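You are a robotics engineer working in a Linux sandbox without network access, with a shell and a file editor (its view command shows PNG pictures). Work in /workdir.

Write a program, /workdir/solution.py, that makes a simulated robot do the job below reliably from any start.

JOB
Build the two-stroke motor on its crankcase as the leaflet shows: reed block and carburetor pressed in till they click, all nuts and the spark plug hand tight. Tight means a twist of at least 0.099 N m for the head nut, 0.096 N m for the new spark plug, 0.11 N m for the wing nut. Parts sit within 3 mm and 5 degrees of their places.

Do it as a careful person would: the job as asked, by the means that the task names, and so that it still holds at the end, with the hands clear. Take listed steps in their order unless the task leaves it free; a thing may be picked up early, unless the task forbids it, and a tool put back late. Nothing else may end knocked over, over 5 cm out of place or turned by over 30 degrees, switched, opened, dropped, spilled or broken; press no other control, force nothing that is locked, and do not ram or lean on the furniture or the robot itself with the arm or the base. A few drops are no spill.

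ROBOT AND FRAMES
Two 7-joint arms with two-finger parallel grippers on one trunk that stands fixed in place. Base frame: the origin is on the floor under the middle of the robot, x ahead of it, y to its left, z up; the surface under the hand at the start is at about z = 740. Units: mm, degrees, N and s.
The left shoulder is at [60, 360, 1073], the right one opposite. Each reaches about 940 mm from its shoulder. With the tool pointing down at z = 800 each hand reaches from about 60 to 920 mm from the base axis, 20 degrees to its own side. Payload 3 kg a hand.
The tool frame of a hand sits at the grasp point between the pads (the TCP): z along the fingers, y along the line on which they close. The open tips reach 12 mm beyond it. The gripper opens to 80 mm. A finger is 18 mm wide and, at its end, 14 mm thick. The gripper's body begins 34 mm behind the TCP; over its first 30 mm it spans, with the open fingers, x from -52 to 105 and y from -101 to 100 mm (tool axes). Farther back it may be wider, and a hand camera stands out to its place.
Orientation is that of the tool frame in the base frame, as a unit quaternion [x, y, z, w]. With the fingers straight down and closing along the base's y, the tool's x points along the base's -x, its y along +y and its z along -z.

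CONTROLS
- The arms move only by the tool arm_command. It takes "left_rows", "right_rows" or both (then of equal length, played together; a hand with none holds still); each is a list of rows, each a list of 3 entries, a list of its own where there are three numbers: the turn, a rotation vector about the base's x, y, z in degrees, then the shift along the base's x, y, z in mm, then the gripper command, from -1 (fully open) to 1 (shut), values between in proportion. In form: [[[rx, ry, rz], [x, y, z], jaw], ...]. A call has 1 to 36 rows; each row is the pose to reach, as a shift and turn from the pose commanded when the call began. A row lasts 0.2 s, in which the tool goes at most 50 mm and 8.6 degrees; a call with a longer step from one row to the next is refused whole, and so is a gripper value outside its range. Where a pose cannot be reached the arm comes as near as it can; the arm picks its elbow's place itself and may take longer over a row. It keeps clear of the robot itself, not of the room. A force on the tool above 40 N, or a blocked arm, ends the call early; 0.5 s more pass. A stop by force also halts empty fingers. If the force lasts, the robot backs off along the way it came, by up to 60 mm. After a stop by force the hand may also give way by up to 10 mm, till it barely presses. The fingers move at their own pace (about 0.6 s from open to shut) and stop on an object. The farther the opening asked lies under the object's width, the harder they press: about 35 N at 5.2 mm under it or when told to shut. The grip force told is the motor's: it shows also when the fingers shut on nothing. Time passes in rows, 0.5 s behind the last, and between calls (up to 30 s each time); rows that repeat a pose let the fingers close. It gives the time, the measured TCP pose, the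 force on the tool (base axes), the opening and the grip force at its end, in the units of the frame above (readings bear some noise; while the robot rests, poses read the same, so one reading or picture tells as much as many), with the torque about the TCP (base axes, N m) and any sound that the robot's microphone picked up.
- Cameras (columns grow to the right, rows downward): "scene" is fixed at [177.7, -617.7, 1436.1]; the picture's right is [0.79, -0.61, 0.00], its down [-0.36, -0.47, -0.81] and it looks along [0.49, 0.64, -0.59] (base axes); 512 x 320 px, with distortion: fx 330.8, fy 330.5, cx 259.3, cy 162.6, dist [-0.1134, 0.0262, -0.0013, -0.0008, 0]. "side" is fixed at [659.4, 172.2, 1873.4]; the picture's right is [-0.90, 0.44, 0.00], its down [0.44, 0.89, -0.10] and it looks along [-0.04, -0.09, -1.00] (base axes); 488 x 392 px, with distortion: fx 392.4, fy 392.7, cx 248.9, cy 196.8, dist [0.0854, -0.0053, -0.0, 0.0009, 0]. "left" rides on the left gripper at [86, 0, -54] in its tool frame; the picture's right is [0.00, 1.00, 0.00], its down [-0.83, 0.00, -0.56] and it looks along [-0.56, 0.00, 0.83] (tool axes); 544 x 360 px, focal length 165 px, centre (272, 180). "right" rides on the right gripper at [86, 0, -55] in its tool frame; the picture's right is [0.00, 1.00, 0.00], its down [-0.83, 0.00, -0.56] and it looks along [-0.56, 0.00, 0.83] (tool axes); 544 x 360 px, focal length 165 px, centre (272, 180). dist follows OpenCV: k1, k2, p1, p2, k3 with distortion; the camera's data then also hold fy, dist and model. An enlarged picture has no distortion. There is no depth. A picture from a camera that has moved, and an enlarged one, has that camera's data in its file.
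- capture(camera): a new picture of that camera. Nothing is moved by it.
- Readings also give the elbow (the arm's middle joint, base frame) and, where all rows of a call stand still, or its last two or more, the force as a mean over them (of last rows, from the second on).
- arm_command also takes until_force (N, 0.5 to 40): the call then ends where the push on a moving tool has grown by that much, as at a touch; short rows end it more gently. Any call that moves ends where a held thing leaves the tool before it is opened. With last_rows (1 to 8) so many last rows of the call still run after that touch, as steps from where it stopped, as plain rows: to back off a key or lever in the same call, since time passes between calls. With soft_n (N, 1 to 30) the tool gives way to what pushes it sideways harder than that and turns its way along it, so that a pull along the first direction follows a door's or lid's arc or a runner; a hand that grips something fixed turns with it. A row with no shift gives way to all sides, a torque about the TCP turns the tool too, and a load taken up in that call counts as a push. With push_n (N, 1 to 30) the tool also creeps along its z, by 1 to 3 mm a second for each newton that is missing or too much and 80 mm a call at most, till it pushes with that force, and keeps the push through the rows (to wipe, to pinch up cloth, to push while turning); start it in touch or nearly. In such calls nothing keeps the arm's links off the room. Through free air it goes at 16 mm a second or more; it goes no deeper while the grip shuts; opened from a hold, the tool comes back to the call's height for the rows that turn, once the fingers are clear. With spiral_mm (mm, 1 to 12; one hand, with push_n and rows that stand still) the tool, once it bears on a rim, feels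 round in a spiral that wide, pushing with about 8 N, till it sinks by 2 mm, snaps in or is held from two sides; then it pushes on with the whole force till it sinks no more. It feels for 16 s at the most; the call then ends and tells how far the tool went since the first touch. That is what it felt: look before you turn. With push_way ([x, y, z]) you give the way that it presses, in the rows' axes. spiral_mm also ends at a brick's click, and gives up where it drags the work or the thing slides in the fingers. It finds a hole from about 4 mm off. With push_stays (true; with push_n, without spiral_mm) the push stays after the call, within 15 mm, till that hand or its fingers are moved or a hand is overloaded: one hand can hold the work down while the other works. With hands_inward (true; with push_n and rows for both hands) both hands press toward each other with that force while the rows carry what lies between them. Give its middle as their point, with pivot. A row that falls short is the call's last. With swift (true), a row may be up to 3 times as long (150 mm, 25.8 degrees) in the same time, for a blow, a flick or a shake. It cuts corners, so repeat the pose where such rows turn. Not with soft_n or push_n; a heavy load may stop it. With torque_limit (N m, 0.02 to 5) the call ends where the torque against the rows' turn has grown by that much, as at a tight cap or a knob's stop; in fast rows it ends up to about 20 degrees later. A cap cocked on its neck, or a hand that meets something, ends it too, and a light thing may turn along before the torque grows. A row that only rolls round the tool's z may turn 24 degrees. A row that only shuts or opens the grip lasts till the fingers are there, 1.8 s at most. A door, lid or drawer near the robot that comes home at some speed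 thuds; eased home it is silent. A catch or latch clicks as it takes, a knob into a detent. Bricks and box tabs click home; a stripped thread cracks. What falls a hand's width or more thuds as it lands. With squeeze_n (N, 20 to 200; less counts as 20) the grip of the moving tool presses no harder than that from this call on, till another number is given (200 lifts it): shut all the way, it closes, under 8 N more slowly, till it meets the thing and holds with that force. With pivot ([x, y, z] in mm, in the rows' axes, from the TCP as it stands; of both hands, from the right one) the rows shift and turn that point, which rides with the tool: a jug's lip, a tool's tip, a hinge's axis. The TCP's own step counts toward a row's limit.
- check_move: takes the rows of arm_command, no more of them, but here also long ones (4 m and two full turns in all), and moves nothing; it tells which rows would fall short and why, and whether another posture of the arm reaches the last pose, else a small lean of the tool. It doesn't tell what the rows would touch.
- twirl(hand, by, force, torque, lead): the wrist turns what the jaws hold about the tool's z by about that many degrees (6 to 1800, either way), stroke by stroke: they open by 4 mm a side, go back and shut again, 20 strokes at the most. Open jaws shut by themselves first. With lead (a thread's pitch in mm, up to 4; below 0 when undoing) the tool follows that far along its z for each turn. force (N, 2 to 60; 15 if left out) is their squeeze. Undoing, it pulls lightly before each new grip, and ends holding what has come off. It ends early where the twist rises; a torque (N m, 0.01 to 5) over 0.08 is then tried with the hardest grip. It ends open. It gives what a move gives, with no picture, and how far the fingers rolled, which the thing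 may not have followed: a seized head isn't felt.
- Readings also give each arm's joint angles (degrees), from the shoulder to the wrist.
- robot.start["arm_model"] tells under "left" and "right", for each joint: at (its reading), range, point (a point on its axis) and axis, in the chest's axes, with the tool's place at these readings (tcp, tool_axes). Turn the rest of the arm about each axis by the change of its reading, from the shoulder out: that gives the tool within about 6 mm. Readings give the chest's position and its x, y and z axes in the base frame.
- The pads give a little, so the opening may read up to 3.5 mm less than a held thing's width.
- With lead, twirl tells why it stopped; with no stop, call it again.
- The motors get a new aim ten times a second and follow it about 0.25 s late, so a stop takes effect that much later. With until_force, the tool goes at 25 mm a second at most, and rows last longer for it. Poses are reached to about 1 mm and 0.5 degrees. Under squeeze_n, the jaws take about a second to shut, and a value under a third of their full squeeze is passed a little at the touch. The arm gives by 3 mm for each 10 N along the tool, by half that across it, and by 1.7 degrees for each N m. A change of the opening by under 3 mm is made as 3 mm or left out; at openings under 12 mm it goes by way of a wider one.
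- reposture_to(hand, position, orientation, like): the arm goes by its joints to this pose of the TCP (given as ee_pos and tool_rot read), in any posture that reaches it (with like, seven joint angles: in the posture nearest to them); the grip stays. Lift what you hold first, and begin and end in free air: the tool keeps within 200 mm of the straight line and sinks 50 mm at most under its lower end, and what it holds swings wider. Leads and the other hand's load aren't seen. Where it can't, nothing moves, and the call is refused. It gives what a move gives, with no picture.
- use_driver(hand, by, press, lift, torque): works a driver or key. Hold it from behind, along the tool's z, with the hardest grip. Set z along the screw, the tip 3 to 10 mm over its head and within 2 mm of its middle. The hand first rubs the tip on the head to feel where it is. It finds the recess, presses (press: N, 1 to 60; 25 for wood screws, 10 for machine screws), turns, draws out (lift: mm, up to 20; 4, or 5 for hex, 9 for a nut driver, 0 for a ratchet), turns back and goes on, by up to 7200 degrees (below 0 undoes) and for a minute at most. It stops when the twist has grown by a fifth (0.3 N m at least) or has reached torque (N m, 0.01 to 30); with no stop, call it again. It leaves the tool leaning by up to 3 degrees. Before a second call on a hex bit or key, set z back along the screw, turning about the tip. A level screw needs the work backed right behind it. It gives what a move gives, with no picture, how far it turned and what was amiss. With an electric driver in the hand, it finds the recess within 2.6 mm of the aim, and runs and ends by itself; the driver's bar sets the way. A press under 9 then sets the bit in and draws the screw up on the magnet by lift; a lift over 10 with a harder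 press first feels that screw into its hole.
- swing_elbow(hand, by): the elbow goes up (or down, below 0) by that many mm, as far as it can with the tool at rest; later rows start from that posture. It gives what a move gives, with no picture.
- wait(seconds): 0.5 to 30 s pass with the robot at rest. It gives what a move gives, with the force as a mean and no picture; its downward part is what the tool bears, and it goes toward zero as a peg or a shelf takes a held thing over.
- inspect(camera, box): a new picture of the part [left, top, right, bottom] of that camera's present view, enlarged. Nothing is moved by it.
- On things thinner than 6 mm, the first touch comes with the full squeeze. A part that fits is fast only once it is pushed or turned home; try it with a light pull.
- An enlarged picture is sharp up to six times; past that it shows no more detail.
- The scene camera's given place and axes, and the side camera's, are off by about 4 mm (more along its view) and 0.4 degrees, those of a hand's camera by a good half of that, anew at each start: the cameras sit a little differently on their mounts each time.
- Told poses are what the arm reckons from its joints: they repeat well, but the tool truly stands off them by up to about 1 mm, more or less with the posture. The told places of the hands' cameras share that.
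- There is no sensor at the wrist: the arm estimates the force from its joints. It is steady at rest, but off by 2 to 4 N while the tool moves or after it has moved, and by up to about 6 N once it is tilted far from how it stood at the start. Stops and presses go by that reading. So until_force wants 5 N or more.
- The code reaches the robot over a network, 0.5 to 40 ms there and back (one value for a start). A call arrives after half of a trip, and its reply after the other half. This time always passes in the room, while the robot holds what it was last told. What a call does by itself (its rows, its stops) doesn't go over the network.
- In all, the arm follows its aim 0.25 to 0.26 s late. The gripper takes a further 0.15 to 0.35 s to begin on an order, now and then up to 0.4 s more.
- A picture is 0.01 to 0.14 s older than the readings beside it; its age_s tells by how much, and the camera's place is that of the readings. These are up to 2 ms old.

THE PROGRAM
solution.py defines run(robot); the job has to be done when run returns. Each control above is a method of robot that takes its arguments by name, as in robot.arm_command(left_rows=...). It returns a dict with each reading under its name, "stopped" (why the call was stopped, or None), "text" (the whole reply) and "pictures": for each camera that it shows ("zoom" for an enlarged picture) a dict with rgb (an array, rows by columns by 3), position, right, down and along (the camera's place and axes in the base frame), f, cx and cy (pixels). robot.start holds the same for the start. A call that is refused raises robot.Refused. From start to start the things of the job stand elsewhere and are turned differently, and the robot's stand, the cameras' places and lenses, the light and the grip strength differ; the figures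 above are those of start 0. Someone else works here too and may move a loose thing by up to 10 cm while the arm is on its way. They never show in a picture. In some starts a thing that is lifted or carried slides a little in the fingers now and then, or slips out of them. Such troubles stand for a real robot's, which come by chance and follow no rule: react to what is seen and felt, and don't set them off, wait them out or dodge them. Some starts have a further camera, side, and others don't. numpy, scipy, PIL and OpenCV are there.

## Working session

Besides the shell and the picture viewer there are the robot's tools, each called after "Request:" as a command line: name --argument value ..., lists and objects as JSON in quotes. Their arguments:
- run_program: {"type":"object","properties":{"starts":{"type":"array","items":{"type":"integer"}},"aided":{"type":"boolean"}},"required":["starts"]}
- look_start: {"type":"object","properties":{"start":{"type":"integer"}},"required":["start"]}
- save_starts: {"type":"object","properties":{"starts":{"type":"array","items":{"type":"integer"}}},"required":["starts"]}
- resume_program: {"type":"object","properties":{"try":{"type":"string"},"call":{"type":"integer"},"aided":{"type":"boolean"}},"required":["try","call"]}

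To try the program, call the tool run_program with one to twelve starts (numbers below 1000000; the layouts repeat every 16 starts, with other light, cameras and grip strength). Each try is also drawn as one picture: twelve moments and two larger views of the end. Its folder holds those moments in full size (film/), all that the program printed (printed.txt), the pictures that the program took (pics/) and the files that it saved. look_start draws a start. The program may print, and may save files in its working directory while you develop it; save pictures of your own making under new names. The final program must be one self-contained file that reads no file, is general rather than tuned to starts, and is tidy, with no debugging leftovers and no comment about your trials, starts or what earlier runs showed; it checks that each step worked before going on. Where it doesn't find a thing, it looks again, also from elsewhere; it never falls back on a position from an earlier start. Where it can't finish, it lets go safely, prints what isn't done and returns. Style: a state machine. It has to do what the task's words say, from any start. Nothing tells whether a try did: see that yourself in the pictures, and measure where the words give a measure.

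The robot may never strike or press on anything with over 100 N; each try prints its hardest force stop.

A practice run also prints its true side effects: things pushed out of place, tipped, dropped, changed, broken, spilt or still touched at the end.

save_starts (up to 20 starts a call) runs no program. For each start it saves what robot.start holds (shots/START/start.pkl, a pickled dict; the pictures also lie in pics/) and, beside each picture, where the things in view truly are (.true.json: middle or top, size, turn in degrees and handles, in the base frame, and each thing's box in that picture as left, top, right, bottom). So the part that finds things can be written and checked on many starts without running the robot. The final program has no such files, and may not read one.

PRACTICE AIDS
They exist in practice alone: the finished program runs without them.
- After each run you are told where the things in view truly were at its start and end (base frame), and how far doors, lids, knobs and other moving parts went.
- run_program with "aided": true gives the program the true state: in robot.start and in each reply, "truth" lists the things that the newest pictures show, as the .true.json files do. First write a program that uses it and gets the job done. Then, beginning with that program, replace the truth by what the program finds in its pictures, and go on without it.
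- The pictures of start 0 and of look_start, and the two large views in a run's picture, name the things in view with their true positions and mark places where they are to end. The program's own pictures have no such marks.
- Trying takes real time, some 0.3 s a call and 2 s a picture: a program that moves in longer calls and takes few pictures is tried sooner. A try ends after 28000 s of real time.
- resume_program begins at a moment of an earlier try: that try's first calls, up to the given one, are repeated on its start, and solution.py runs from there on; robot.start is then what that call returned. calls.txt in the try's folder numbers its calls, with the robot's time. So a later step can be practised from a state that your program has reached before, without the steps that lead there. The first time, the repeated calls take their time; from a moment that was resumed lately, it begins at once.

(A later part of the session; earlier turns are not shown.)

```bash
cd /workdir; cat dev/p4_hand.py; grep -n -A14 "^WING_NUT\|^CARBURETOR\|^CARB\b" dev/p3_shapes.py dev/p3b_parts.py | cut -c1-200 | head -90
```

```text
# ---------------------------------------------------------------- the arms

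FULL_GAP = 80.0
TIP = 12.0
WRIST_BACK, WRIST_ASIDE = 207.0, 88.0
UPPER_ARM, FOREARM, FOREARM_KINK = 326.6, 392.8, math.radians(12.1)
ROW_SHIFT, ROW_TURN, ROWS_PER_CALL = 45.0, 8.0, 36
MAX_ZOOM = 6.0

GRIPPER_BODY = [Solid(20, 102, 8, -95, -34), Solid(16, 16, 0, -83, -44, (-36, 0)), Solid(14, 14, 0, -78, -48, (93, 0)),
                Solid(30, 8, 0, -80, -52, (50, 0)), disc(46, -250, -90)]
FOREARM_BODY = [disc(54, -52, 130).placed(frame(roll=-90)), Solid(42, 42, 30, -230, 0, (0, 82))]


def finger_solids(gap):
    return [solid for side in (-1, 1) for solid in (Solid(9, 7, 0, -8, TIP, (0, side * (gap / 2 + 7))),
                                                    Solid(10.5, 13, 0, -34, -8, (0, side * (gap / 2 + 13))))]


def between(start, end, share):
    return nudged(start, share * pose_error(start, end))


class Hand:
    """One arm with its gripper and camera."""

    def __init__(self, robot, side, sounds):
        self.robot, self.side, self.sign, self.sounds = robot, side, 1 if side == "left" else -1, sounds
        self.reading = robot.start
        model = robot.start["arm_model"][side]
        chest = np.array(robot.start["chest axes"], float)
        self.shoulder = np.array(robot.start["chest position"], float) + np.array(model["point"][0]) @ chest
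        self.roll_range = model["range"][-1]
        self.correction, self.offset = np.eye(4), np.zeros(3)
        self.first_view = View(robot.start["pictures"][side], self.correction)
        self.mount = inverse(self.pose) @ self.first_view.told
        self.asked_gap, self.aim, self.calibrated = FULL_GAP, self.pose, False
        self.rest = self.leaning(self.shoulder + (330, -self.sign * 30, 40), 0, 0)

    @property
    def pose(self):
        pose = frame(self.reading[self.side + "_ee_pos"])
        pose[:3, :3] = Rotation.from_quat(self.reading[self.side + "_tool_rot"]).as_matrix()
        return pose

    @property
    def gap(self):
        return float(self.reading[self.side + "_finger_gap"])

    @property
    def askew(self):
        """Whether the upper arm has rolled far from its usual posture, in which the elbow is up."""
        return abs(self.reading[self.side + "_joint angles"][2]) > 45

    # What the arm can reach

    def inward(self, place, axis):
        """The direction across the tool's axis in which the wrist joint lies."""
        way = self.shoulder - place
        return unit(way - (way @ axis) * axis)

    def wrist(self, pose):
        return pose[:3, 3] - WRIST_BACK * pose[:3, 2] + WRIST_ASIDE * self.inward(pose[:3, 3], pose[:3, 2])

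    def spare_reach(self, pose):
        return UPPER_ARM + FOREARM - norm(self.wrist(pose) - self.shoulder)

    def within_reach(self, pose, spare):
        """The pose, drawn in toward the shoulder where it is too far."""
        while self.spare_reach(pose) < spare and norm((pose[:3, 3] - self.shoulder)[:2]) > 300:
            pose = shifted(pose, 3 * self.inward(pose[:3, 3], UP))
        return pose

    def forearm(self, pose):
        """The forearm's frame at the wrist with the elbow up (z along it, y toward its side cover), and the wrist's bend."""
        out = frame(self.wrist(pose))
        way, axis = out[:3, 3] - self.shoulder, pose[:3, 2]
        dip = math.acos(min(1.0, (FOREARM ** 2 + way @ way - UPPER_ARM ** 2) / (2 * FOREARM * norm(way)))) + FOREARM_KINK
        across = unit(np.cross(UP, way))
        along = math.cos(dip) * unit(way) + math.sin(dip) * np.cross(across, unit(way))
        hinge = np.cross(along, axis)
        cover = -self.sign * unit(hinge)
        out[:3, :3] = np.column_stack([np.cross(cover, along), cover, along])
        return out, math.degrees(math.atan2(hinge @ across, along @ axis))

    def roll(self, pose):
        """The angle that the last joint takes at this pose."""
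        inward = self.inward(pose[:3, 3], pose[:3, 2])
        angle = self.sign * math.degrees(math.atan2(inward @ pose[:3, 1], inward @ pose[:3, 0]))
        middle = sum(self.roll_range) / 2
        return middle + wrapped(angle - middle)

    def spare_roll(self, pose):
        roll = self.roll(pose)
        return min(roll - self.roll_range[0], self.roll_range[1] - roll)

    def posed(self, place, axis, roll):
        axis = unit(np.asarray(axis, float))
        inward, pose = self.inward(place, axis), frame(place)
        pose[:3, :3] = np.column_stack([inward, np.cross(axis, inward), axis])
        return pose @ frame(yaw=-self.sign * roll)

    def leaning(self, place, lean, roll):
        """The tool at this place with its fingers leaning away from the shoulder by so many degrees."""
        place = np.asarray(place, float)
        return self.posed(place, -UP - math.tan(math.radians(lean)) * self.inward(place, UP), roll)

    def route(self, start, end, count):
        """Poses from start to end along which the last joint stays within its range."""
        shares = np.arange(1, count + 1) / count
        first, last = self.roll(start), self.roll(end)
        if abs(last - first) < 45:
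            return [between(start, end, share) for share in shares]
        blends = [(1 - share) * start + share * end for share in shares]
        return [self.posed(blend[:3, 3], blend[:3, 2], first + share * (last - first)) for blend, share in zip(blends, shares)]

    # Moving

    def call(self, control, **arguments):
        reply = getattr(self.robot, control)(**arguments)
        self.sounds += re.findall("snap|pop", "".join(re.findall("heard:.*", reply["text"])))
        return reply

    def send(self, control, **arguments):
        try:
            self.reading = self.call(control, **arguments)
        except self.robot.Refused as refusal:
            return f"the robot refused: {refusal}"
        self.aim = self.pose
        return self.reading["stopped"]

    def command(self, steps, **options):
        """Plays steps, each a shift and a turn from the present aim; tells why the call stopped, if it did."""
        jaw = float(np.clip(1 - 2 * self.asked_gap / FULL_GAP, -1, 1))
        rows = [[np.degrees(step[3:]).tolist(), step[:3].tolist(), jaw] for step in steps]
        aim = nudged(self.aim, steps[-1])
        stop = self.send("arm_command", **{self.side + "_rows": rows}, **options)
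        if not stop and norm((aim - self.pose)[:3, 3]) < 2.5 and norm(turn_between(aim, self.pose)) < 1.5:
            self.aim = between(aim, self.pose, 0.25)
        return stop or ("the arm fell short" if norm((aim - self.pose)[:3, 3]) > 12 or norm(turn_between(aim, self.pose)) > 6 else None)

    def move(self, *goals, pace=ROW_SHIFT, **options):
        """Goes through the poses at so many mm a row; tells why it stopped short, if it did."""
        poses, start = [], self.aim
        for goal in goals:
            turn = max(norm(turn_between(start, goal)), abs(self.roll(goal) - self.roll(start)))
            count = max(1, math.ceil(norm(goal[:3, 3] - start[:3, 3]) / pace), math.ceil(turn / ROW_TURN))
            while True:
                leg = self.route(start, goal, count)
                if all(norm(turn_between(a, b)) <= ROW_TURN for a, b in zip([start] + leg, leg)):
                    break
                count += 1
            poses, start = poses + leg, goal
        while poses:
            steps = [pose_error(self.aim, pose) for pose in poses[:ROWS_PER_CALL]]
            steps = list(itertools.takewhile(lambda step: norm(step[3:]) < 3.0, steps))
            stop = self.command(steps, **options)
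            if stop:
                return stop
            poses = poses[len(steps):]
        return None

    def settle(self, goal, within):
        """Goes to the goal until it is hit closely: the joints move in small steps, so each go lands elsewhere."""
        for go in range(16):
            self.move(turned(goal, 0.7 * (-1) ** go))
            if go * within > 0.5 and norm((self.pose - goal)[:2, 3]) < within + 0.015 * go:
                return

    def straighten(self):
        self.send("reposture_to", hand=self.side, position=self.rest[:3, 3].tolist(),
                  orientation=Rotation.from_matrix(self.rest[:3, :3]).as_quat().tolist(),
                  like=list(self.robot.start[self.side + "_joint angles"]))

    def twirl(self, by, force=15, **options):
        return self.send("twirl", hand=self.side, by=by, force=force, **options)

    def push_down(self, force):
        """Presses straight down until the force is reached. The aim leans inward, as the arm gives outward under load."""
        way = 0.08 * self.inward(self.pose[:3, 3], UP) - UP
        return self.move(shifted(self.aim, (8 + 0.6 * force) * way), pace=0.75, until_force=force)

    def set_gap(self, gap, **options):
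        self.asked_gap = gap
        return self.command([np.zeros(6)], **options)

    # Looking

    def settle_mount(self, poses, views):
        """Parts the camera's told place into its mount on the tool and an offset that is the same at all poses."""
        rows = np.vstack([np.hstack([pose[:3, :3], np.eye(3)[:, :2]]) for pose in poses])
        apart = np.concatenate([(view.told - pose)[:3, 3] for pose, view in zip(poses, views)])
        self.mount[:3, 3], self.offset[:2] = np.split(np.linalg.lstsq(rows, apart, rcond=None)[0], [3])
        turns = Rotation.from_matrix([pose[:3, :3].T @ view.told[:3, :3] for pose, view in zip(poses, views)])
        self.mount[:3, :3] = turns.mean().as_matrix()
        for view in views:
            view.told = view.pose = shifted(view.told, -self.offset)
        self.calibrated = True

    def look(self, points, zoom=None):
        """An enlarged picture of the points. At a given zoom it is pieced together from as many as that takes."""
        base = self.first_view
        local = apply(inverse(self.pose @ self.mount @ self.correction), points)
        pixels = np.clip(base.centre + 0.5 + base.focal * local[:, :2] / np.maximum(local[:, 2:], 20), 0, base.size)
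        low, high = pixels.min(0), pixels.max(0)
        zoom = zoom or float(np.clip(np.min(base.size / np.maximum(high - low, 1)), 1.1, MAX_ZOOM))
        tile = base.size / zoom
        counts = np.clip(np.ceil((high - low) / tile - 0.15), 1, int(zoom)).astype(int)
        corner = np.clip((low + high - counts * tile) / 2, 0, base.size - counts * tile)
        boxes = [[corner + tile * (column, row) for column in range(counts[0])] for row in range(counts[1])]
        tiles = [[self.call("inspect", camera=self.side, box=np.r_[box, box + tile].tolist())["pictures"]["zoom"]
                  for box in row] for row in boxes]
        view = View({**tiles[0][0], "rgb": np.vstack([np.hstack([one["rgb"] for one in row]) for row in tiles])},
                    self.correction, self.offset)
        view.tool = view.told @ inverse(self.mount)
        view.blockers = [solid.placed(view.tool) for solid in finger_solids(self.gap) + GRIPPER_BODY[:1]]
        return view
dev/p3_shapes.py:114:CARBURETOR = Shape(
dev/p3_shapes.py-115-    [rod(2.27, 46, 70, count=6), rod(2.4, 74, 83, count=3), ring(14, 42, count=28), ring(10, 42), ring(4.8, 42, count=12),
dev/p3_shapes.py-116-     rod(14, 2, 40), near(ring(14, 0)), ring(14.8, 29.7, (26, 0), 28), near(ring(14.8, 22.8, (26, 0))),
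dev/p3_shapes.py-117-     near(ring(13.7, 6.9, (26, 0)))],
dev/p3_shapes.py-118-    [disc(10, -10, 0), disc(14, 0, 42), disc(2.3, 42, 85), disc(14.8, 22.8, 29.7, (26, 0)), disc(13.7, 6, 23, (26, 0)),
dev/p3_shapes.py-119-     Solid(5, 2.5, 0, 23.5, 28.5, (45, 0)), Solid(3.5, 5, 0, 12, 35, (-17.5, 0))], 360, 2.0)
dev/p3_shapes.py-120-DISH = Shape(
dev/p3_shapes.py-121-    [far(ring(28, 10.7, count=48)), near(ring(27.9, 0, count=48)), near(ring(25, 10.7, count=24))],
dev/p3_shapes.py-122-    [disc(27.9, 0, 10.7)], 0, 2.0)
dev/p3_shapes.py-123-FILTER = Shape(
dev/p3_shapes.py-124-    [far(ring(23.5, 27.3, count=44)), ring(12.9, 27.3, count=28), near(ring(23.45, 0.3, count=44))],
dev/p3_shapes.py-125-    [disc(23.4, 0, 27.3)], 0, 2.0)
dev/p3_shapes.py-126-COVER = Shape(
dev/p3_shapes.py-127-    [far(ring(27.9, 8.8, count=48)), near(ring(27.9, 0, count=48)), near(ring(3.5, 9.7, count=14)), far(ring(2.9, 9.1, count=14))],
dev/p3_shapes.py-128-    [disc(27.9, 0, 9.2)], 0, 2.0)
dev/p3_shapes.py:129:WING_NUT = Shape(
dev/p3_shapes.py-130-    [far(ring(6.0, 8.9, count=30)), near(ring(5.8, 9, count=24)), near(ring(6.1, 0, count=14)),
dev/p3_shapes.py-131-     near(ring(3.4, 9, count=28)), far(ring(2.9, 8.5, count=28)), wing_edges()],
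dev/p3_shapes.py-132-    [disc(5.7, 0, 8.2), *(Solid(4.5, 1.1, 0, 7, 15.5, (side * 10, 0)) for side in (-1, 1))], 180, 1.1, 0.6)
dev/p3_shapes.py-133-
dev/p3_shapes.py-134-# The edges that parts show when they lie on their sides.
dev/p3_shapes.py-135-HEAD_SIDE = [rectangle(39, 29, 7, 0, count=10), rectangle(39, 29, 7, 9, count=10), ring(5, 0, count=10),
dev/p3_shapes.py-136-             *(ring(3.1, 0, stud, 6) for stud in STUDS),
dev/p3_shapes.py-137-             *(line((fin + face, 28.8, 11), (fin + face, 28.8, 22), 3) for fin in range(-18, 19, 6) for face in (-1.1, 1.1))]
dev/p3_shapes.py-138-NUT_SIDE = [hexagon(13, 0, 4), hexagon(13, 12, 4), ring(3.2, 0, count=12), ring(3.2, 12, count=12), upright_corners(13, 1, 11, 7)]
dev/p3_shapes.py-139-PLUG_SIDE = [
dev/p3_shapes.py-140-    *(rod(radius, low, high, count=count) for radius, low, high, count in
dev/p3_shapes.py-141-      ((5, -9.5, -0.5, 6), (7.75, 1, 12, 8), (8.5, 14, 22, 2), (5.45, 24, 35, 8), (5.2, 37, 45, 2), (2.9, 49, 55, 5))),
dev/p3_shapes.py-142-    *(near(ring(radius, z, count=count)) for radius, z, count in
dev/p3_shapes.py-143-      ((5, -10, 12), (7.7, 0, 16), (7.8, 13, 12), (5.5, 23.1, 12), (3.3, 48.3, 8), (2.9, 55.5, 8)))]
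--
dev/p3_shapes.py:148:CARBURETOR_SIDE = [
dev/p3_shapes.py-149-    rod(14, 1, 41, count=14), rod(2.3, 44, 83, count=14), rod(10, -9, -1, count=4), rod(13.7, 8, 22, (26, 0)),
dev/p3_shapes.py-150-    rod(14.8, 23.5, 29, (26, 0), 3), near(ring(10, -10, count=16)), near(ring(14, 0)), near(ring(14, 42)),
dev/p3_shapes.py-151-    *(near(ring(radius, z, (26, 0))) for radius, z in ((14.8, 29.7), (14.8, 22.8), (13.7, 6.9)))]
--
dev/p3b_parts.py:107:CARB = Kind("carburetor", CARBURETOR, RACK_HEIGHT, Tint(12, 42),
dev/p3b_parts.py-108-            (Grip(4.6, (44,), ALL_ROUND, pitch=50),), 10, (0, 0), "press", 0.45)
dev/p3b_parts.py-109-FILTER_DISH = Kind("filter dish", DISH, 0, Tint(19, 3), (Grip(56, (2.8,), ALL_ROUND, pitch=30),), 43, (0, 0))
dev/p3b_parts.py-110-PLEATED_FILTER = Kind("pleated filter", FILTER, 0, Tint(18, 27.3, (0.3, 1.5), (0.2, 1.2)),
dev/p3b_parts.py-111-                      (Grip(47, (12,), ALL_ROUND, pitch=25, squeeze=20),), 40, (0, 0))
dev/p3b_parts.py-112-FILTER_COVER = Kind("filter cover", COVER, 0, Tint(18, 9.7, (0.3, 1.8), (-0.3, 0.3)),
dev/p3b_parts.py-113-                    (Grip(56, (2.4,), ALL_ROUND, pitch=25),), 12, (0, 0))
dev/p3b_parts.py-114-WING = Kind("wing nut", WING_NUT, 0, Tint(4.7, 9),
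dev/p3b_parts.py-115-            (Grip(31, (5,), BY_ENDS, room=6), Grip(31, (2,), BY_ENDS, pitch=45, room=4, makeshift=True)), 9, (7, 7), "spin", 0.38)
dev/p3b_parts.py-116-
dev/p3b_parts.py-117-FALLEN = [
dev/p3b_parts.py-118-    HEAD_NUT.fallen(frame((-6, 0, 6.5), pitch=90) @ frame(yaw=30), NUT_SIDE,
dev/p3b_parts.py-119-                    Grip(14.6, (1.5,), BY_SIDES, pitch=50, places=(5, 2), room=5, makeshift=True), lean=15),
dev/p3b_parts.py-120-    SPARK_PLUG.fallen(frame((-20, 0, 8), pitch=90), PLUG_SIDE,
dev/p3b_parts.py-121-                      Grip(10.4, (2.5,), BY_SIDES, pitch=50, places=(20,), room=6, blind=True)),
```

```bash
cd /workdir; for r in 058_start203 058_start200 058_start204 058_start206; do echo == $r; awk '/RUN_DOWN/{p=1} p' runs/$r/log.txt | grep -E "arm_c|twirl|turned by" | awk '/twirl/{exit} {print}' | tail -12 | cut -c1-175; done; grep -h -E "FORK|TOTAL|heard" runs/064_start104/log.txt runs/064_start106/log.txt runs/064_start111/log.txt | grep -v "^\[[0-9]\{1,2\}\]" | cut -c1-190 | tail -60
```

```text
== 058_start203
[614]   NOTE turned by 124.93 lag -4.34
[615]     arm_c r 15  [734.9, -21.4, 950.5] F [-0.6, -1.0, 1.1] M [0.03, 0.11, -0.05] gap 9.4 0.0 t 1726.1 q [14, 20, -16] 
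[616]     arm_c r 1  [734.8, -21.4, 950.6] F [-0.8, -1.0, 1.1] M [0.04, 0.1, -0.03] gap 42.5 0.1 t 1727.2 q [14, 20, -16] 
[618]     arm_c r 1  [734.8, -21.4, 950.4] F [-0.1, -1.7, 0.4] M [0.01, 0.2, -0.04] gap 42.5 0.1 t 1728.0 q [13, 20, -16] 
[619]     arm_c r 5 {'until_force': 8} [734.7, -22.0, 933.9] F [-0.2, -1.0, 1.6] M [0.07, 0.21, 0.04] gap 42.5 0.1 t 1729.6 q [13, 20, -16] 
[621]     arm_c r 1  [735.1, -22.4, 934.2] F [0.3, 0.0, -0.8] M [0.08, 0.18, -0.05] gap 42.5 0.1 t 1730.4 q [13, 20, -16] 
[622]     arm_c r 1  [735.0, -22.3, 934.3] F [-0.7, -1.3, 0.4] M [0.23, 0.04, -0.01] gap 42.5 0.0 t 1731.1 q [14, 20, -16] 
[623]     arm_c r 1  [734.8, -22.3, 933.3] F [-0.6, -1.4, 0.6] M [0.15, 0.13, 0.05] gap 42.5 0.0 t 1731.8 q [13, 20, -16] 
[624]     arm_c r 1  [734.6, -20.9, 933.9] F [-0.3, -0.7, -0.4] M [0.12, 0.07, -0.13] gap 42.5 0.1 t 1732.5 q [14, 20, -16] 
[625]     arm_c r 1  [735.1, -21.0, 934.2] F [-0.7, -1.0, -1.8] M [0.08, 0.0, -0.13] gap 42.5 0.0 t 1733.2 q [14, 20, -16] 
[626]     arm_c r 1  [735.1, -21.1, 934.0] F [0.5, -1.1, -1.2] M [0.14, 0.17, -0.1] gap 42.5 0.1 t 1733.9 q [14, 20, -16] 
[627]     arm_c r 1  [734.9, -21.9, 934.1] F [-0.9, -1.8, 0.9] M [0.14, -0.06, -0.03] gap 42.5 0.0 t 1734.6 q [13, 20, -16] 
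== 058_start200
[604]     arm_c r 2  [735.3, -22.2, 952.3] F [-0.4, 2.3, -0.9] M [-0.42, -0.04, 0.17] gap 8.2 0.0 t 1655.0 q [24, 4, -4] 
[605]   NOTE turned by 122.62 lag -2.29
[606]     arm_c r 16  [735.3, -21.4, 951.1] F [-0.7, 0.1, -1.3] M [-0.23, 0.01, 0.19] gap 8.2 0.1 t 1658.9 q [12, 22, -17] 
[607]     arm_c r 1  [735.4, -21.3, 951.0] F [-0.7, 0.0, -1.3] M [-0.23, 0.01, 0.19] gap 42.1 0.1 t 1660.2 q [12, 22, -17] 
[609]     arm_c r 1  [735.7, -22.6, 951.1] F [-1.1, 0.0, -1.2] M [-0.23, 0.0, 0.19] gap 42.1 0.0 t 1661.0 q [12, 22, -17] 
[610]     arm_c r 5 {'until_force': 8} [734.9, -21.8, 934.4] F [-0.4, 1.1, -0.7] M [-0.31, 0.11, 0.26] gap 42.1 0.1 t 1662.6 q [12, 22, -18] 
[612]     arm_c r 1  [735.5, -23.1, 934.7] F [-0.8, 1.2, -0.3] M [-0.31, 0.05, 0.19] gap 42.1 0.0 t 1663.4 q [12, 22, -18] 
[613]     arm_c r 1  [735.4, -23.0, 934.6] F [-0.6, 1.5, 0.0] M [-0.37, -0.05, 0.23] gap 42.1 0.1 t 1664.1 q [12, 22, -17] 
[614]     arm_c r 1  [735.5, -23.2, 934.6] F [-0.4, 1.1, 0.1] M [-0.35, 0.03, 0.21] gap 42.1 0.1 t 1664.9 q [12, 22, -18] 
[615]     arm_c r 1  [735.6, -22.0, 935.0] F [0.7, 0.8, 0.1] M [-0.28, 0.18, 0.09] gap 42.1 0.2 t 1665.6 q [12, 22, -17] 
[616]     arm_c r 1  [736.0, -23.1, 935.3] F [0.0, -0.2, 0.1] M [-0.18, 0.16, 0.23] gap 42.1 0.1 t 1666.3 q [12, 22, -18] 
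[617]     arm_c r 1  [735.9, -22.8, 935.2] F [-0.6, -0.4, -0.2] M [-0.05, 0.22, 0.23] gap 42.1 0.0 t 1667.0 q [12, 22, -17] 
== 058_start204
[604]     arm_c r 1  [735.2, -20.9, 949.8] F [0.7, 0.9, 1.4] M [-0.09, -0.02, -0.03] gap 42.3 0.0 t 1691.4 q [13, 21, -17] 
[605]     arm_c r 4 {'until_force': 8} [734.7, -21.6, 934.2] F [0.0, -1.0, 1.3] M [0.04, 0.0, -0.02] gap 42.3 0.1 t 1692.8 q [13, 21, -17] 
[607]     arm_c r 1  [735.5, -20.6, 934.2] F [-0.4, -1.8, 1.5] M [0.21, -0.07, 0.06] gap 42.3 0.1 t 1693.6 q [13, 21, -17] 
[608]     arm_c r 1  [735.5, -20.6, 934.3] F [-1.0, -1.2, 1.2] M [0.16, -0.16, 0.09] gap 42.3 0.0 t 1694.4 q [13, 21, -17] 
[609]     arm_c r 1  [735.5, -22.0, 934.2] F [-0.6, -0.2, 0.6] M [0.06, -0.07, -0.03] gap 42.3 0.0 t 1695.1 q [13, 21, -17] 
[610]     arm_c r 1  [735.3, -22.1, 933.9] F [-0.1, 0.1, 1.3] M [0.04, 0.03, -0.04] gap 42.3 0.0 t 1695.8 q [13, 21, -17] 
[611]     arm_c r 1  [736.0, -21.2, 934.5] F [-0.4, -0.6, 1.6] M [-0.01, -0.09, -0.11] gap 42.3 0.0 t 1696.5 q [13, 21, -17] 
[612]     arm_c r 1  [735.8, -21.2, 934.3] F [0.4, -1.3, 1.5] M [0.14, 0.12, -0.05] gap 42.3 0.0 t 1697.2 q [13, 21, -17] 
[613]     arm_c r 1  [735.8, -21.3, 934.4] F [-0.1, 0.1, 1.3] M [0.02, -0.03, -0.04] gap 42.3 0.1 t 1697.9 q [13, 21, -17] 
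[614]     arm_c r 1  [734.7, -21.3, 933.7] F [0.4, -0.3, 0.8] M [0.08, 0.14, -0.02] gap 42.3 0.0 t 1698.7 q [13, 21, -17] 
[615]     arm_c r 1  [734.7, -21.2, 933.8] F [-0.5, 0.1, 1.3] M [0.01, 0.04, -0.12] gap 42.3 0.1 t 1699.4 q [13, 21, -17] 
[616]     arm_c r 1  [735.2, -21.6, 933.5] F [-0.5, 0.1, 0.7] M [0.13, 0.05, -0.06] gap 42.3 0.1 t 1700.1 q [13, 21, -17] 
== 058_start206
[625]     arm_c r 4 {'until_force': 6} [735.0, -21.6, 939.6] F [1.1, 0.5, 2.1] M [0.11, -0.08, -0.11] gap 8.4 0.1 t 1701.1 q [9, 27, -22] 
[626]     arm_c r 18  [735.0, -21.3, 939.3] F [1.7, 0.5, -0.5] M [-0.05, -0.14, -0.18] gap 7.7 9.1 t 1705.2 q [23, 5, -4] 
[627]     arm_c r 2  [735.5, -21.3, 951.5] F [-0.2, 1.1, 0.7] M [0.13, -0.29, -0.16] gap 9.1 0.0 t 1707.0 q [23, 5, -4] 
[628]   NOTE turned by 123.33 lag -4.82
[629]     arm_c r 15  [734.9, -21.2, 949.9] F [-0.5, 1.3, -0.4] M [-0.07, -0.29, -0.3] gap 9.1 0.1 t 1710.8 q [13, 22, -17] 
[630]     arm_c r 1  [734.9, -21.2, 949.9] F [-0.5, 1.4, -0.1] M [-0.07, -0.29, -0.3] gap 42.2 0.1 t 1712.1 q [13, 22, -17] 
[632]     arm_c r 1  [735.0, -21.2, 949.9] F [-0.2, 1.3, 0.1] M [-0.01, -0.23, -0.3] gap 42.2 0.1 t 1713.0 q [12, 22, -17] 
[633]     arm_c r 4 {'until_force': 8} [735.0, -21.2, 934.4] F [0.8, 1.2, 1.8] M [-0.03, -0.19, -0.27] gap 42.2 0.0 t 1714.3 q [13, 22, -18] 
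[635]     arm_c r 1  [735.1, -21.6, 934.5] F [0.7, 1.6, 0.5] M [-0.13, -0.19, -0.22] gap 42.2 0.0 t 1715.2 q [12, 22, -17] 
[636]     arm_c r 1  [735.1, -20.7, 934.3] F [1.7, -0.2, 1.6] M [0.18, -0.06, -0.09] gap 42.2 0.0 t 1716.0 q [13, 22, -18] 
[637]     arm_c r 1  [735.1, -20.8, 934.3] F [0.2, 0.2, 2.1] M [0.17, -0.3, -0.03] gap 42.2 0.0 t 1716.7 q [12, 22, -18] 
[638]     arm_c r 1  [734.9, -20.7, 934.5] F [0.8, 1.2, 0.4] M [0.04, -0.12, -0.2] gap 42.2 0.1 t 1717.4 q [13, 22, -18] 
[105]     arm_c r 31 {'until_force': 25} [735.1, -22.9, 842.9] F [4.3, 2.7, -1.7] M [-0.23, 0.27, -0.28] gap 28.3 22.0 t 603.1 q [20, 10, -17] heard: snap stopped in row 30 (right hand): the
[127]     arm_c r 31 {'until_force': 25} [737.1, -22.6, 897.9] F [-1.1, 0.0, -1.1] M [-0.01, -0.1, -0.15] gap 4.2 39.0 t 636.6 q [15, 18, -21] heard: snap, pop stopped in row 24 (right hand)
[128]     arm_c r 1  [737.0, -22.6, 896.8] F [0.0, 0.0, -0.9] M [0.04, 0.01, -0.1] gap 20.2 0.0 t 637.7 q [15, 18, -21] heard: snap
[255] FORK 2025 gap 9.3 force 0.4 Mz -0.2
[256] FORK 2047 gap 9.3 force 0.6 Mz -0.2
[257] FORK 2069 gap 9.3 force 0.9 Mz -0.23
[260] TOTAL 2068 None None
[265] FORK 2090 gap 9.3 force 0.6 Mz -0.05
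[266] FORK 2112 gap 9.3 force 0.4 Mz -0.2
[267] FORK 2134 gap 9.3 force 1.0 Mz -0.21
[268] FORK 2156 gap 8.5 force 0.1 Mz -0.05
[269] FORK 2178 gap 14.6 force 32.1 Mz 0.69
[272] TOTAL 2161 None None
[282]     twirl r 0 {'by': -40, 'force': 40, 'torque': 1.0} [736.2, -21.9, 935.2] F [0.7, 1.7, -0.5] M [0.07, 0.14, -0.22] gap 29.8 39.2 t 884.7 q [5, 34, -28] heard: pop fingers rolled: -40
[283]     arm_c r 1  [736.1, -22.4, 935.3] F [0.2, 0.3, -0.9] M [0.03, 0.13, -0.2] gap 41.8 0.1 t 885.8 q [5, 34, -28] heard: snap
[104]     arm_c r 31 {'until_force': 25} [735.6, -22.1, 844.0] F [-1.7, 1.3, 4.3] M [-0.08, 0.06, -0.19] gap 28.8 22.1 t 459.0 q [22, -1, 22] heard: snap stopped in row 22 (right hand): the 
[127]     arm_c r 31 {'until_force': 25} [736.2, -21.9, 897.0] F [-2.2, -0.8, 0.6] M [0.07, 0.24, -0.26] gap 4.3 36.4 t 497.6 q [12, 21, -28] heard: snap stopped in row 24 (right hand): the 
[259] FORK 2027 gap 8.9 force 1.0 Mz 0.05
[260] FORK 2049 gap 8.9 force 0.9 Mz -0.23
[261] FORK 2071 gap 8.9 force 0.2 Mz -0.1
[264] TOTAL 2072 None None
[271] FORK 2094 gap 8.9 force 1.0 Mz -0.18
[272] FORK 2116 gap 8.9 force 1.2 Mz -0.01
[273] FORK 2138 gap 9.2 force 1.8 Mz 0.04
[274] FORK 2160 gap 8.2 force 11.7 Mz 0.34
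[277] TOTAL 2160 None None
[103]     arm_c r 31 {'until_force': 25} [735.4, -21.5, 842.0] F [-2.0, -3.1, 5.0] M [-0.2, 0.2, 0.24] gap 28.8 22.5 t 431.2 q [18, 11, -9] heard: snap stopped in row 21 (right hand): the fo
[125]     arm_c r 31 {'until_force': 25} [736.0, -22.6, 897.5] F [-0.4, -1.6, 3.3] M [0.05, 0.18, 0.12] gap 4.2 43.2 t 463.3 q [22, 6, -5] heard: snap, pop stopped in row 18 (right hand): th
[134]     arm_c l 31 {'until_force': 25} [734.0, -22.2, 895.1] F [0.4, -1.7, 1.8] M [0.13, -0.03, 0.12] gap 11.9 0.1 t 485.5 q [22, 13, -11] heard: snap stopped in row 28 (left hand): the fo
[257] FORK 2012 gap 8.8 force 1.2 Mz 0.17
[258] FORK 2034 gap 8.8 force 0.3 Mz 0.1
[259] FORK 2056 gap 8.8 force 0.7 Mz 0.19
[260] FORK 2078 gap 8.8 force 0.4 Mz 0.13
[261] FORK 2100 gap 8.8 force 0.7 Mz 0.16
[262] FORK 2122 gap 8.8 force 0.7 Mz 0.18
[263] FORK 2144 gap 9.5 force 3.1 Mz 0.15
[264]     arm_c r 3  [734.9, -22.4, 939.9] F [0.3, 0.1, 1.8] M [-0.05, 0.06, 0.56] gap 9.9 17.7 t 705.0 q [32, -8, 7] heard: pop stopped in row 3 (right hand): the held thing left the tool; 
[264] FORK 2166 gap 9.9 force 17.7 Mz 0.56
[265]     arm_c r 3  [734.9, -22.1, 939.9] F [0.9, 0.1, 0.3] M [-0.13, 0.25, 0.19] gap 5.7 6.2 t 706.0 q [31, -6, 5] heard: snap stopped in row 3 (right hand): the held thing left the tool; 
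[267] TOTAL 2153 None None
[289]     twirl r 0 {'by': 40, 'force': 40, 'torque': 0.05} [735.7, -22.7, 935.2] F [1.1, -3.2, -0.9] M [0.14, 0.22, 0.02] gap 29.7 43.3 t 742.8 q [17, 14, -12] heard: pop fingers rolled: 11
```

```bash
cd /workdir; for f in runs/046*/log.txt runs/055*/log.txt runs/058*/log.txt; do echo -n "$(echo $f | cut -c6-17) "; awk '/^\[[0-9]+\] [A-Z_]+ /{st=$2" "$3} /heard:/{match($0,/heard:[a-z, ]*/); s=substr($0,RSTART+7,RLENGTH-7); sub(/ (stopped|fingers).*/,"",s); if (s ~ /pop|snap/) printf "%s(%s) ", st, s}' $f; echo; done | cut -c1-260; sed -n '/^STEPS/,$p' dev/p3b_parts.py; grep -n "^def peaks" -A22 dev/p2_view.py dev/p5b_find.py; grep -n "^def track" -A18 dev/p2_view.py dev/p5b_find.py
```

```text
046_start103 INSERT reed(snap) INSERT carburetor(snap, pop) RELEASE carburetor(snap) TIGHTEN wing(pop) PRESS_HOME wing(snap) 
046_start104 INSERT reed(snap) INSERT carburetor(snap, pop) RELEASE carburetor(snap) 
046_start105 INSERT reed(snap) INSERT carburetor(snap) TIGHTEN wing(pop) TIGHTEN wing(snap) 
046_start106 
046_start107 INSERT reed(snap) INSERT carburetor(snap, pop) RELEASE carburetor(snap) 
046_start108 INSERT reed(snap stops so far) INSERT carburetor(snap stops so far) TIGHTEN wing(pop stops so far) TIGHTEN wing(snap stops so far) 
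046_start110 
046_start111 
046_start96/ INSERT reed(snap) INSERT carburetor(snap, pop) RELEASE carburetor(snap) 
046_start97/ INSERT reed(snap) INSERT carburetor(snap, pop) RELEASE carburetor(snap) 
046_start98/ 
046_start99/ INSERT reed(snap) INSERT carburetor(snap) TIGHTEN wing(pop) TIGHTEN wing(snap) 
055_start112 INSERT reed(snap) INSERT carburetor(snap, pop) RELEASE carburetor(snap) 
055_start113 
055_start116 INSERT reed(snap) INSERT carburetor(snap, pop) RELEASE carburetor(snap) TIGHTEN wing(pop) TIGHTEN wing(snap) 
055_start117 INSERT reed(snap) INSERT carburetor(snap) 
055_start118 INSERT reed(snap) INSERT carburetor(snap) TIGHTEN wing(pop) PRESS_HOME wing(snap) TIGHTEN wing(pop) PRESS_HOME wing(snap) TIGHTEN wing(pop) PRESS_HOME wing(snap) 
055_start121 INSERT reed(snap) INSERT carburetor(snap) INSERT wing(pop) RELEASE wing(pop, snap) PRESS_HOME wing(snap) TIGHTEN wing(pop) PRESS_HOME wing(snap) 
055_start124 INSERT reed(snap) INSERT carburetor(snap) 
055_start125 
058_start200 INSERT reed(snap) INSERT carburetor(snap) 
058_start201 INSERT reed(snap) INSERT carburetor(snap) 
058_start202 INSERT reed(snap) INSERT carburetor(snap) TIGHTEN wing(pop) TIGHTEN wing(snap) 
058_start203 INSERT reed(snap) INSERT carburetor(snap) 
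058_start204 INSERT reed(snap) INSERT carburetor(snap) INSERT wing(pop) RELEASE wing(snap) 
058_start205 INSERT reed(snap) INSERT carburetor(snap) RUN_DOWN wing(pop) TIGHTEN wing(snap) TIGHTEN wing(pop) PRESS_HOME wing(snap) TIGHTEN wing(pop) PRESS_HOME wing(snap) 
058_start206 INSERT reed(snap) INSERT carburetor(snap, pop) RELEASE carburetor(snap) 
058_start207 INSERT reed(snap) INSERT carburetor(snap, pop) RELEASE carburetor(snap) 
STEPS = [
    (BASE_GASKET, (0, 0, 0)),
    (BARREL, (0, 0, 1.5)),
    (HEAD_GASKET, (0, 0, 53.5)),
    (CYLINDER_HEAD, (0, 0, 55)),
    *((HEAD_WASHER, (*stud, 79)) for stud in CROSSWISE),
    *((HEAD_NUT, (*stud, 83)) for stud in CROSSWISE),
    (SPARK_PLUG, (0, 0, 83)),
    (REED_BLOCK, (*PORT, 0)),
    (CARB, (*PORT, 21)),
    (FILTER_DISH, (*PORT, 63)),
    (PLEATED_FILTER, (*PORT, 66)),
    (FILTER_COVER, (*PORT, 88)),
    (WING, (*PORT, 97)),
]
dev/p2_view.py:161:def peaks(view, shape, pose, half, step, span=360.0, count=1, ground=None):
dev/p2_view.py-162-    """The best matching poses within a square about the pose, level or raised by the ground, as (score, pose)."""
dev/p2_view.py-163-    shifts, yaws = square(step, half), yaw_steps(shape, step, span)
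dev/p2_view.py-164-    if ground:
dev/p2_view.py-165-        shifts[:, 2] = ground.rise(pose[:3, 3] + shifts)
dev/p2_view.py-166-        shifts = shifts[view.unhidden(pose[:3, 3] + shifts + 3 * UP)]
dev/p2_view.py-167-        view = copy.copy(view)
dev/p2_view.py-168-        view.blockers = []
dev/p2_view.py-169-    blur = blur_for(view, pose[:3, 3], step)
dev/p2_view.py-170-    scores = np.array([match(view, shape, turned(pose, yaw), shifts, blur) for yaw in yaws])
dev/p2_view.py-171-    best, found = scores.max(0), []
dev/p2_view.py-172-    for _ in range(min(count, len(shifts))):
dev/p2_view.py-173-        index = int(np.argmax(best))
dev/p2_view.py-174-        found.append((best[index], shifted(turned(pose, yaws[np.argmax(scores[:, index])]), shifts[index])))
dev/p2_view.py-175-        best = np.where(np.linalg.norm(shifts - shifts[index], axis=1) < max(0.5 * shape.radius, 6), -1, best)
dev/p2_view.py-176-    return found
dev/p2_view.py-177-
dev/p2_view.py-178-
dev/p2_view.py-179-def edge_equations(view, shape, pose, reach):
dev/p2_view.py-180-    """Linear equations that tie small changes of the shape's pose and of the camera's to the edges found."""
dev/p2_view.py-181-    edges, _ = view.seen(shape, pose)
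dev/p2_view.py-182-    if len(edges) < 6:
dev/p2_view.py-183-        return np.zeros((0, 12)), np.zeros(0), np.zeros(0)
--
dev/p5b_find.py:24:def peaks_within(view, shape, area, height, step, count, yaw=0.0, span=360.0, ground=None):
dev/p5b_find.py-25-    """The best matching poses within the area (its two corners), so many for each patch of it, as (score, pose)."""
dev/p5b_find.py-26-    half = min(60, (area[1][0] - area[0][0]) / 2)
dev/p5b_find.py-27-    marks = [np.arange(low + half, high + half - 1, 2 * half) for low, high in zip(*area)]
dev/p5b_find.py-28-    return [peak for x, y in itertools.product(*marks)
dev/p5b_find.py-29-            for peak in peaks(view, shape, frame((x, y, height), yaw), half + step, step, span, count, ground)]
dev/p5b_find.py-30-
dev/p5b_find.py-31-
dev/p5b_find.py-32-def sightings(view, shape, area, height, count, yaw=0.0, span=360.0):
dev/p5b_find.py-33-    """The likeliest poses of a level shape at this height within the area, as (clarity, pose)."""
dev/p5b_find.py-34-    step = max(shape.step, min(shape.radius / 12, 3.0))
dev/p5b_find.py-35-    found = sorted(peaks_within(view, shape, area, height, step, min(count, 3), yaw, span), key=lambda peak: -peak[0])
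dev/p5b_find.py-36-    poses = [fit([view], shape, pose, lying(shape, 4, 0.02, 8), (3, 2, 1.5)) for _, pose in found[:count]]
dev/p5b_find.py-37-    return sorted(((clarity(view, shape, pose) or 0.0, pose) for pose in poses), key=lambda seen: -seen[0])
dev/p5b_find.py-38-
dev/p5b_find.py-39-
dev/p5b_find.py-40-def best_sighting(views, shape, area, height, span):
dev/p5b_find.py-41-    """The clearest sighting of a thing whose x axis points to the robot's right, give or take half the span."""
dev/p5b_find.py-42-    return max((seen for view in views for seen in sightings(view, shape, area, height, 2, -90, span)), key=lambda seen: seen[0])
dev/p5b_find.py-43-
dev/p5b_find.py-44-
dev/p5b_find.py-45-def things_seen(view, area, bench, kind, count, ground):
dev/p5b_find.py-46-    """Sightings of a kind of part, at the height at which it is laid out, as (score, thing).
dev/p2_view.py:239:def track(view, shape, poses, shifts, step, spread, axes):
dev/p2_view.py-240-    """The shape's pose near the first of the poses, searched for at each of them moved by each of the shifts
dev/p2_view.py-241-    (along the axes), and how clearly the view shows it there."""
dev/p2_view.py-242-    shape, shifts = shape.as_shown(view, poses[0]), shifts @ axes[:3, :3].T
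dev/p2_view.py-243-    blur = blur_for(view, poses[0][:3, 3], step)
dev/p2_view.py-244-    scores = np.array([match(view, shape, pose, shifts, blur) - 0.003 * norm(turn_between(poses[0], pose)) for pose in poses])
dev/p2_view.py-245-    scores -= 0.004 * np.linalg.norm(shifts, axis=1)
dev/p2_view.py-246-    starts = [shifted(poses[index], shifts[np.argmax(scores[index])]) for index in np.argsort(-scores.max(1))[:3]]
dev/p2_view.py-247-    found = [fit([view], shape, pose, spread, (2.5 * blur, 1.5 * blur, 4, 3, 2), poses[0], axes) for pose in starts + poses[:1]]
dev/p2_view.py-248-    return max(((pose, clarity(view, shape, pose) or 0.0) for pose in found),
dev/p2_view.py-249-               key=lambda seen: seen[1] - 0.006 * norm((seen[0] - poses[0])[:3, 3]))
dev/p2_view.py-250-
dev/p2_view.py-251-
dev/p2_view.py-252-def calibrate(views, shape, pose):
dev/p2_view.py-253-    """The camera's offset on its mount and the shape's pose that make views from all round agree."""
dev/p2_view.py-254-    correction, strays = np.eye(4), np.zeros((len(views), 3))
dev/p2_view.py-255-    stiffness = np.r_[springs(np.array([50, 50, 50, 0.05, 0.05, 20])), 4 * springs(np.array([2.5] * 3 + [0.25] * 3)),
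dev/p2_view.py-256-                      np.full(strays.size, 4 / 0.15 ** 2)]
dev/p2_view.py-257-    for reach in (10, 8, 6, 4, 3, 2, 1.5, 1.5):
```

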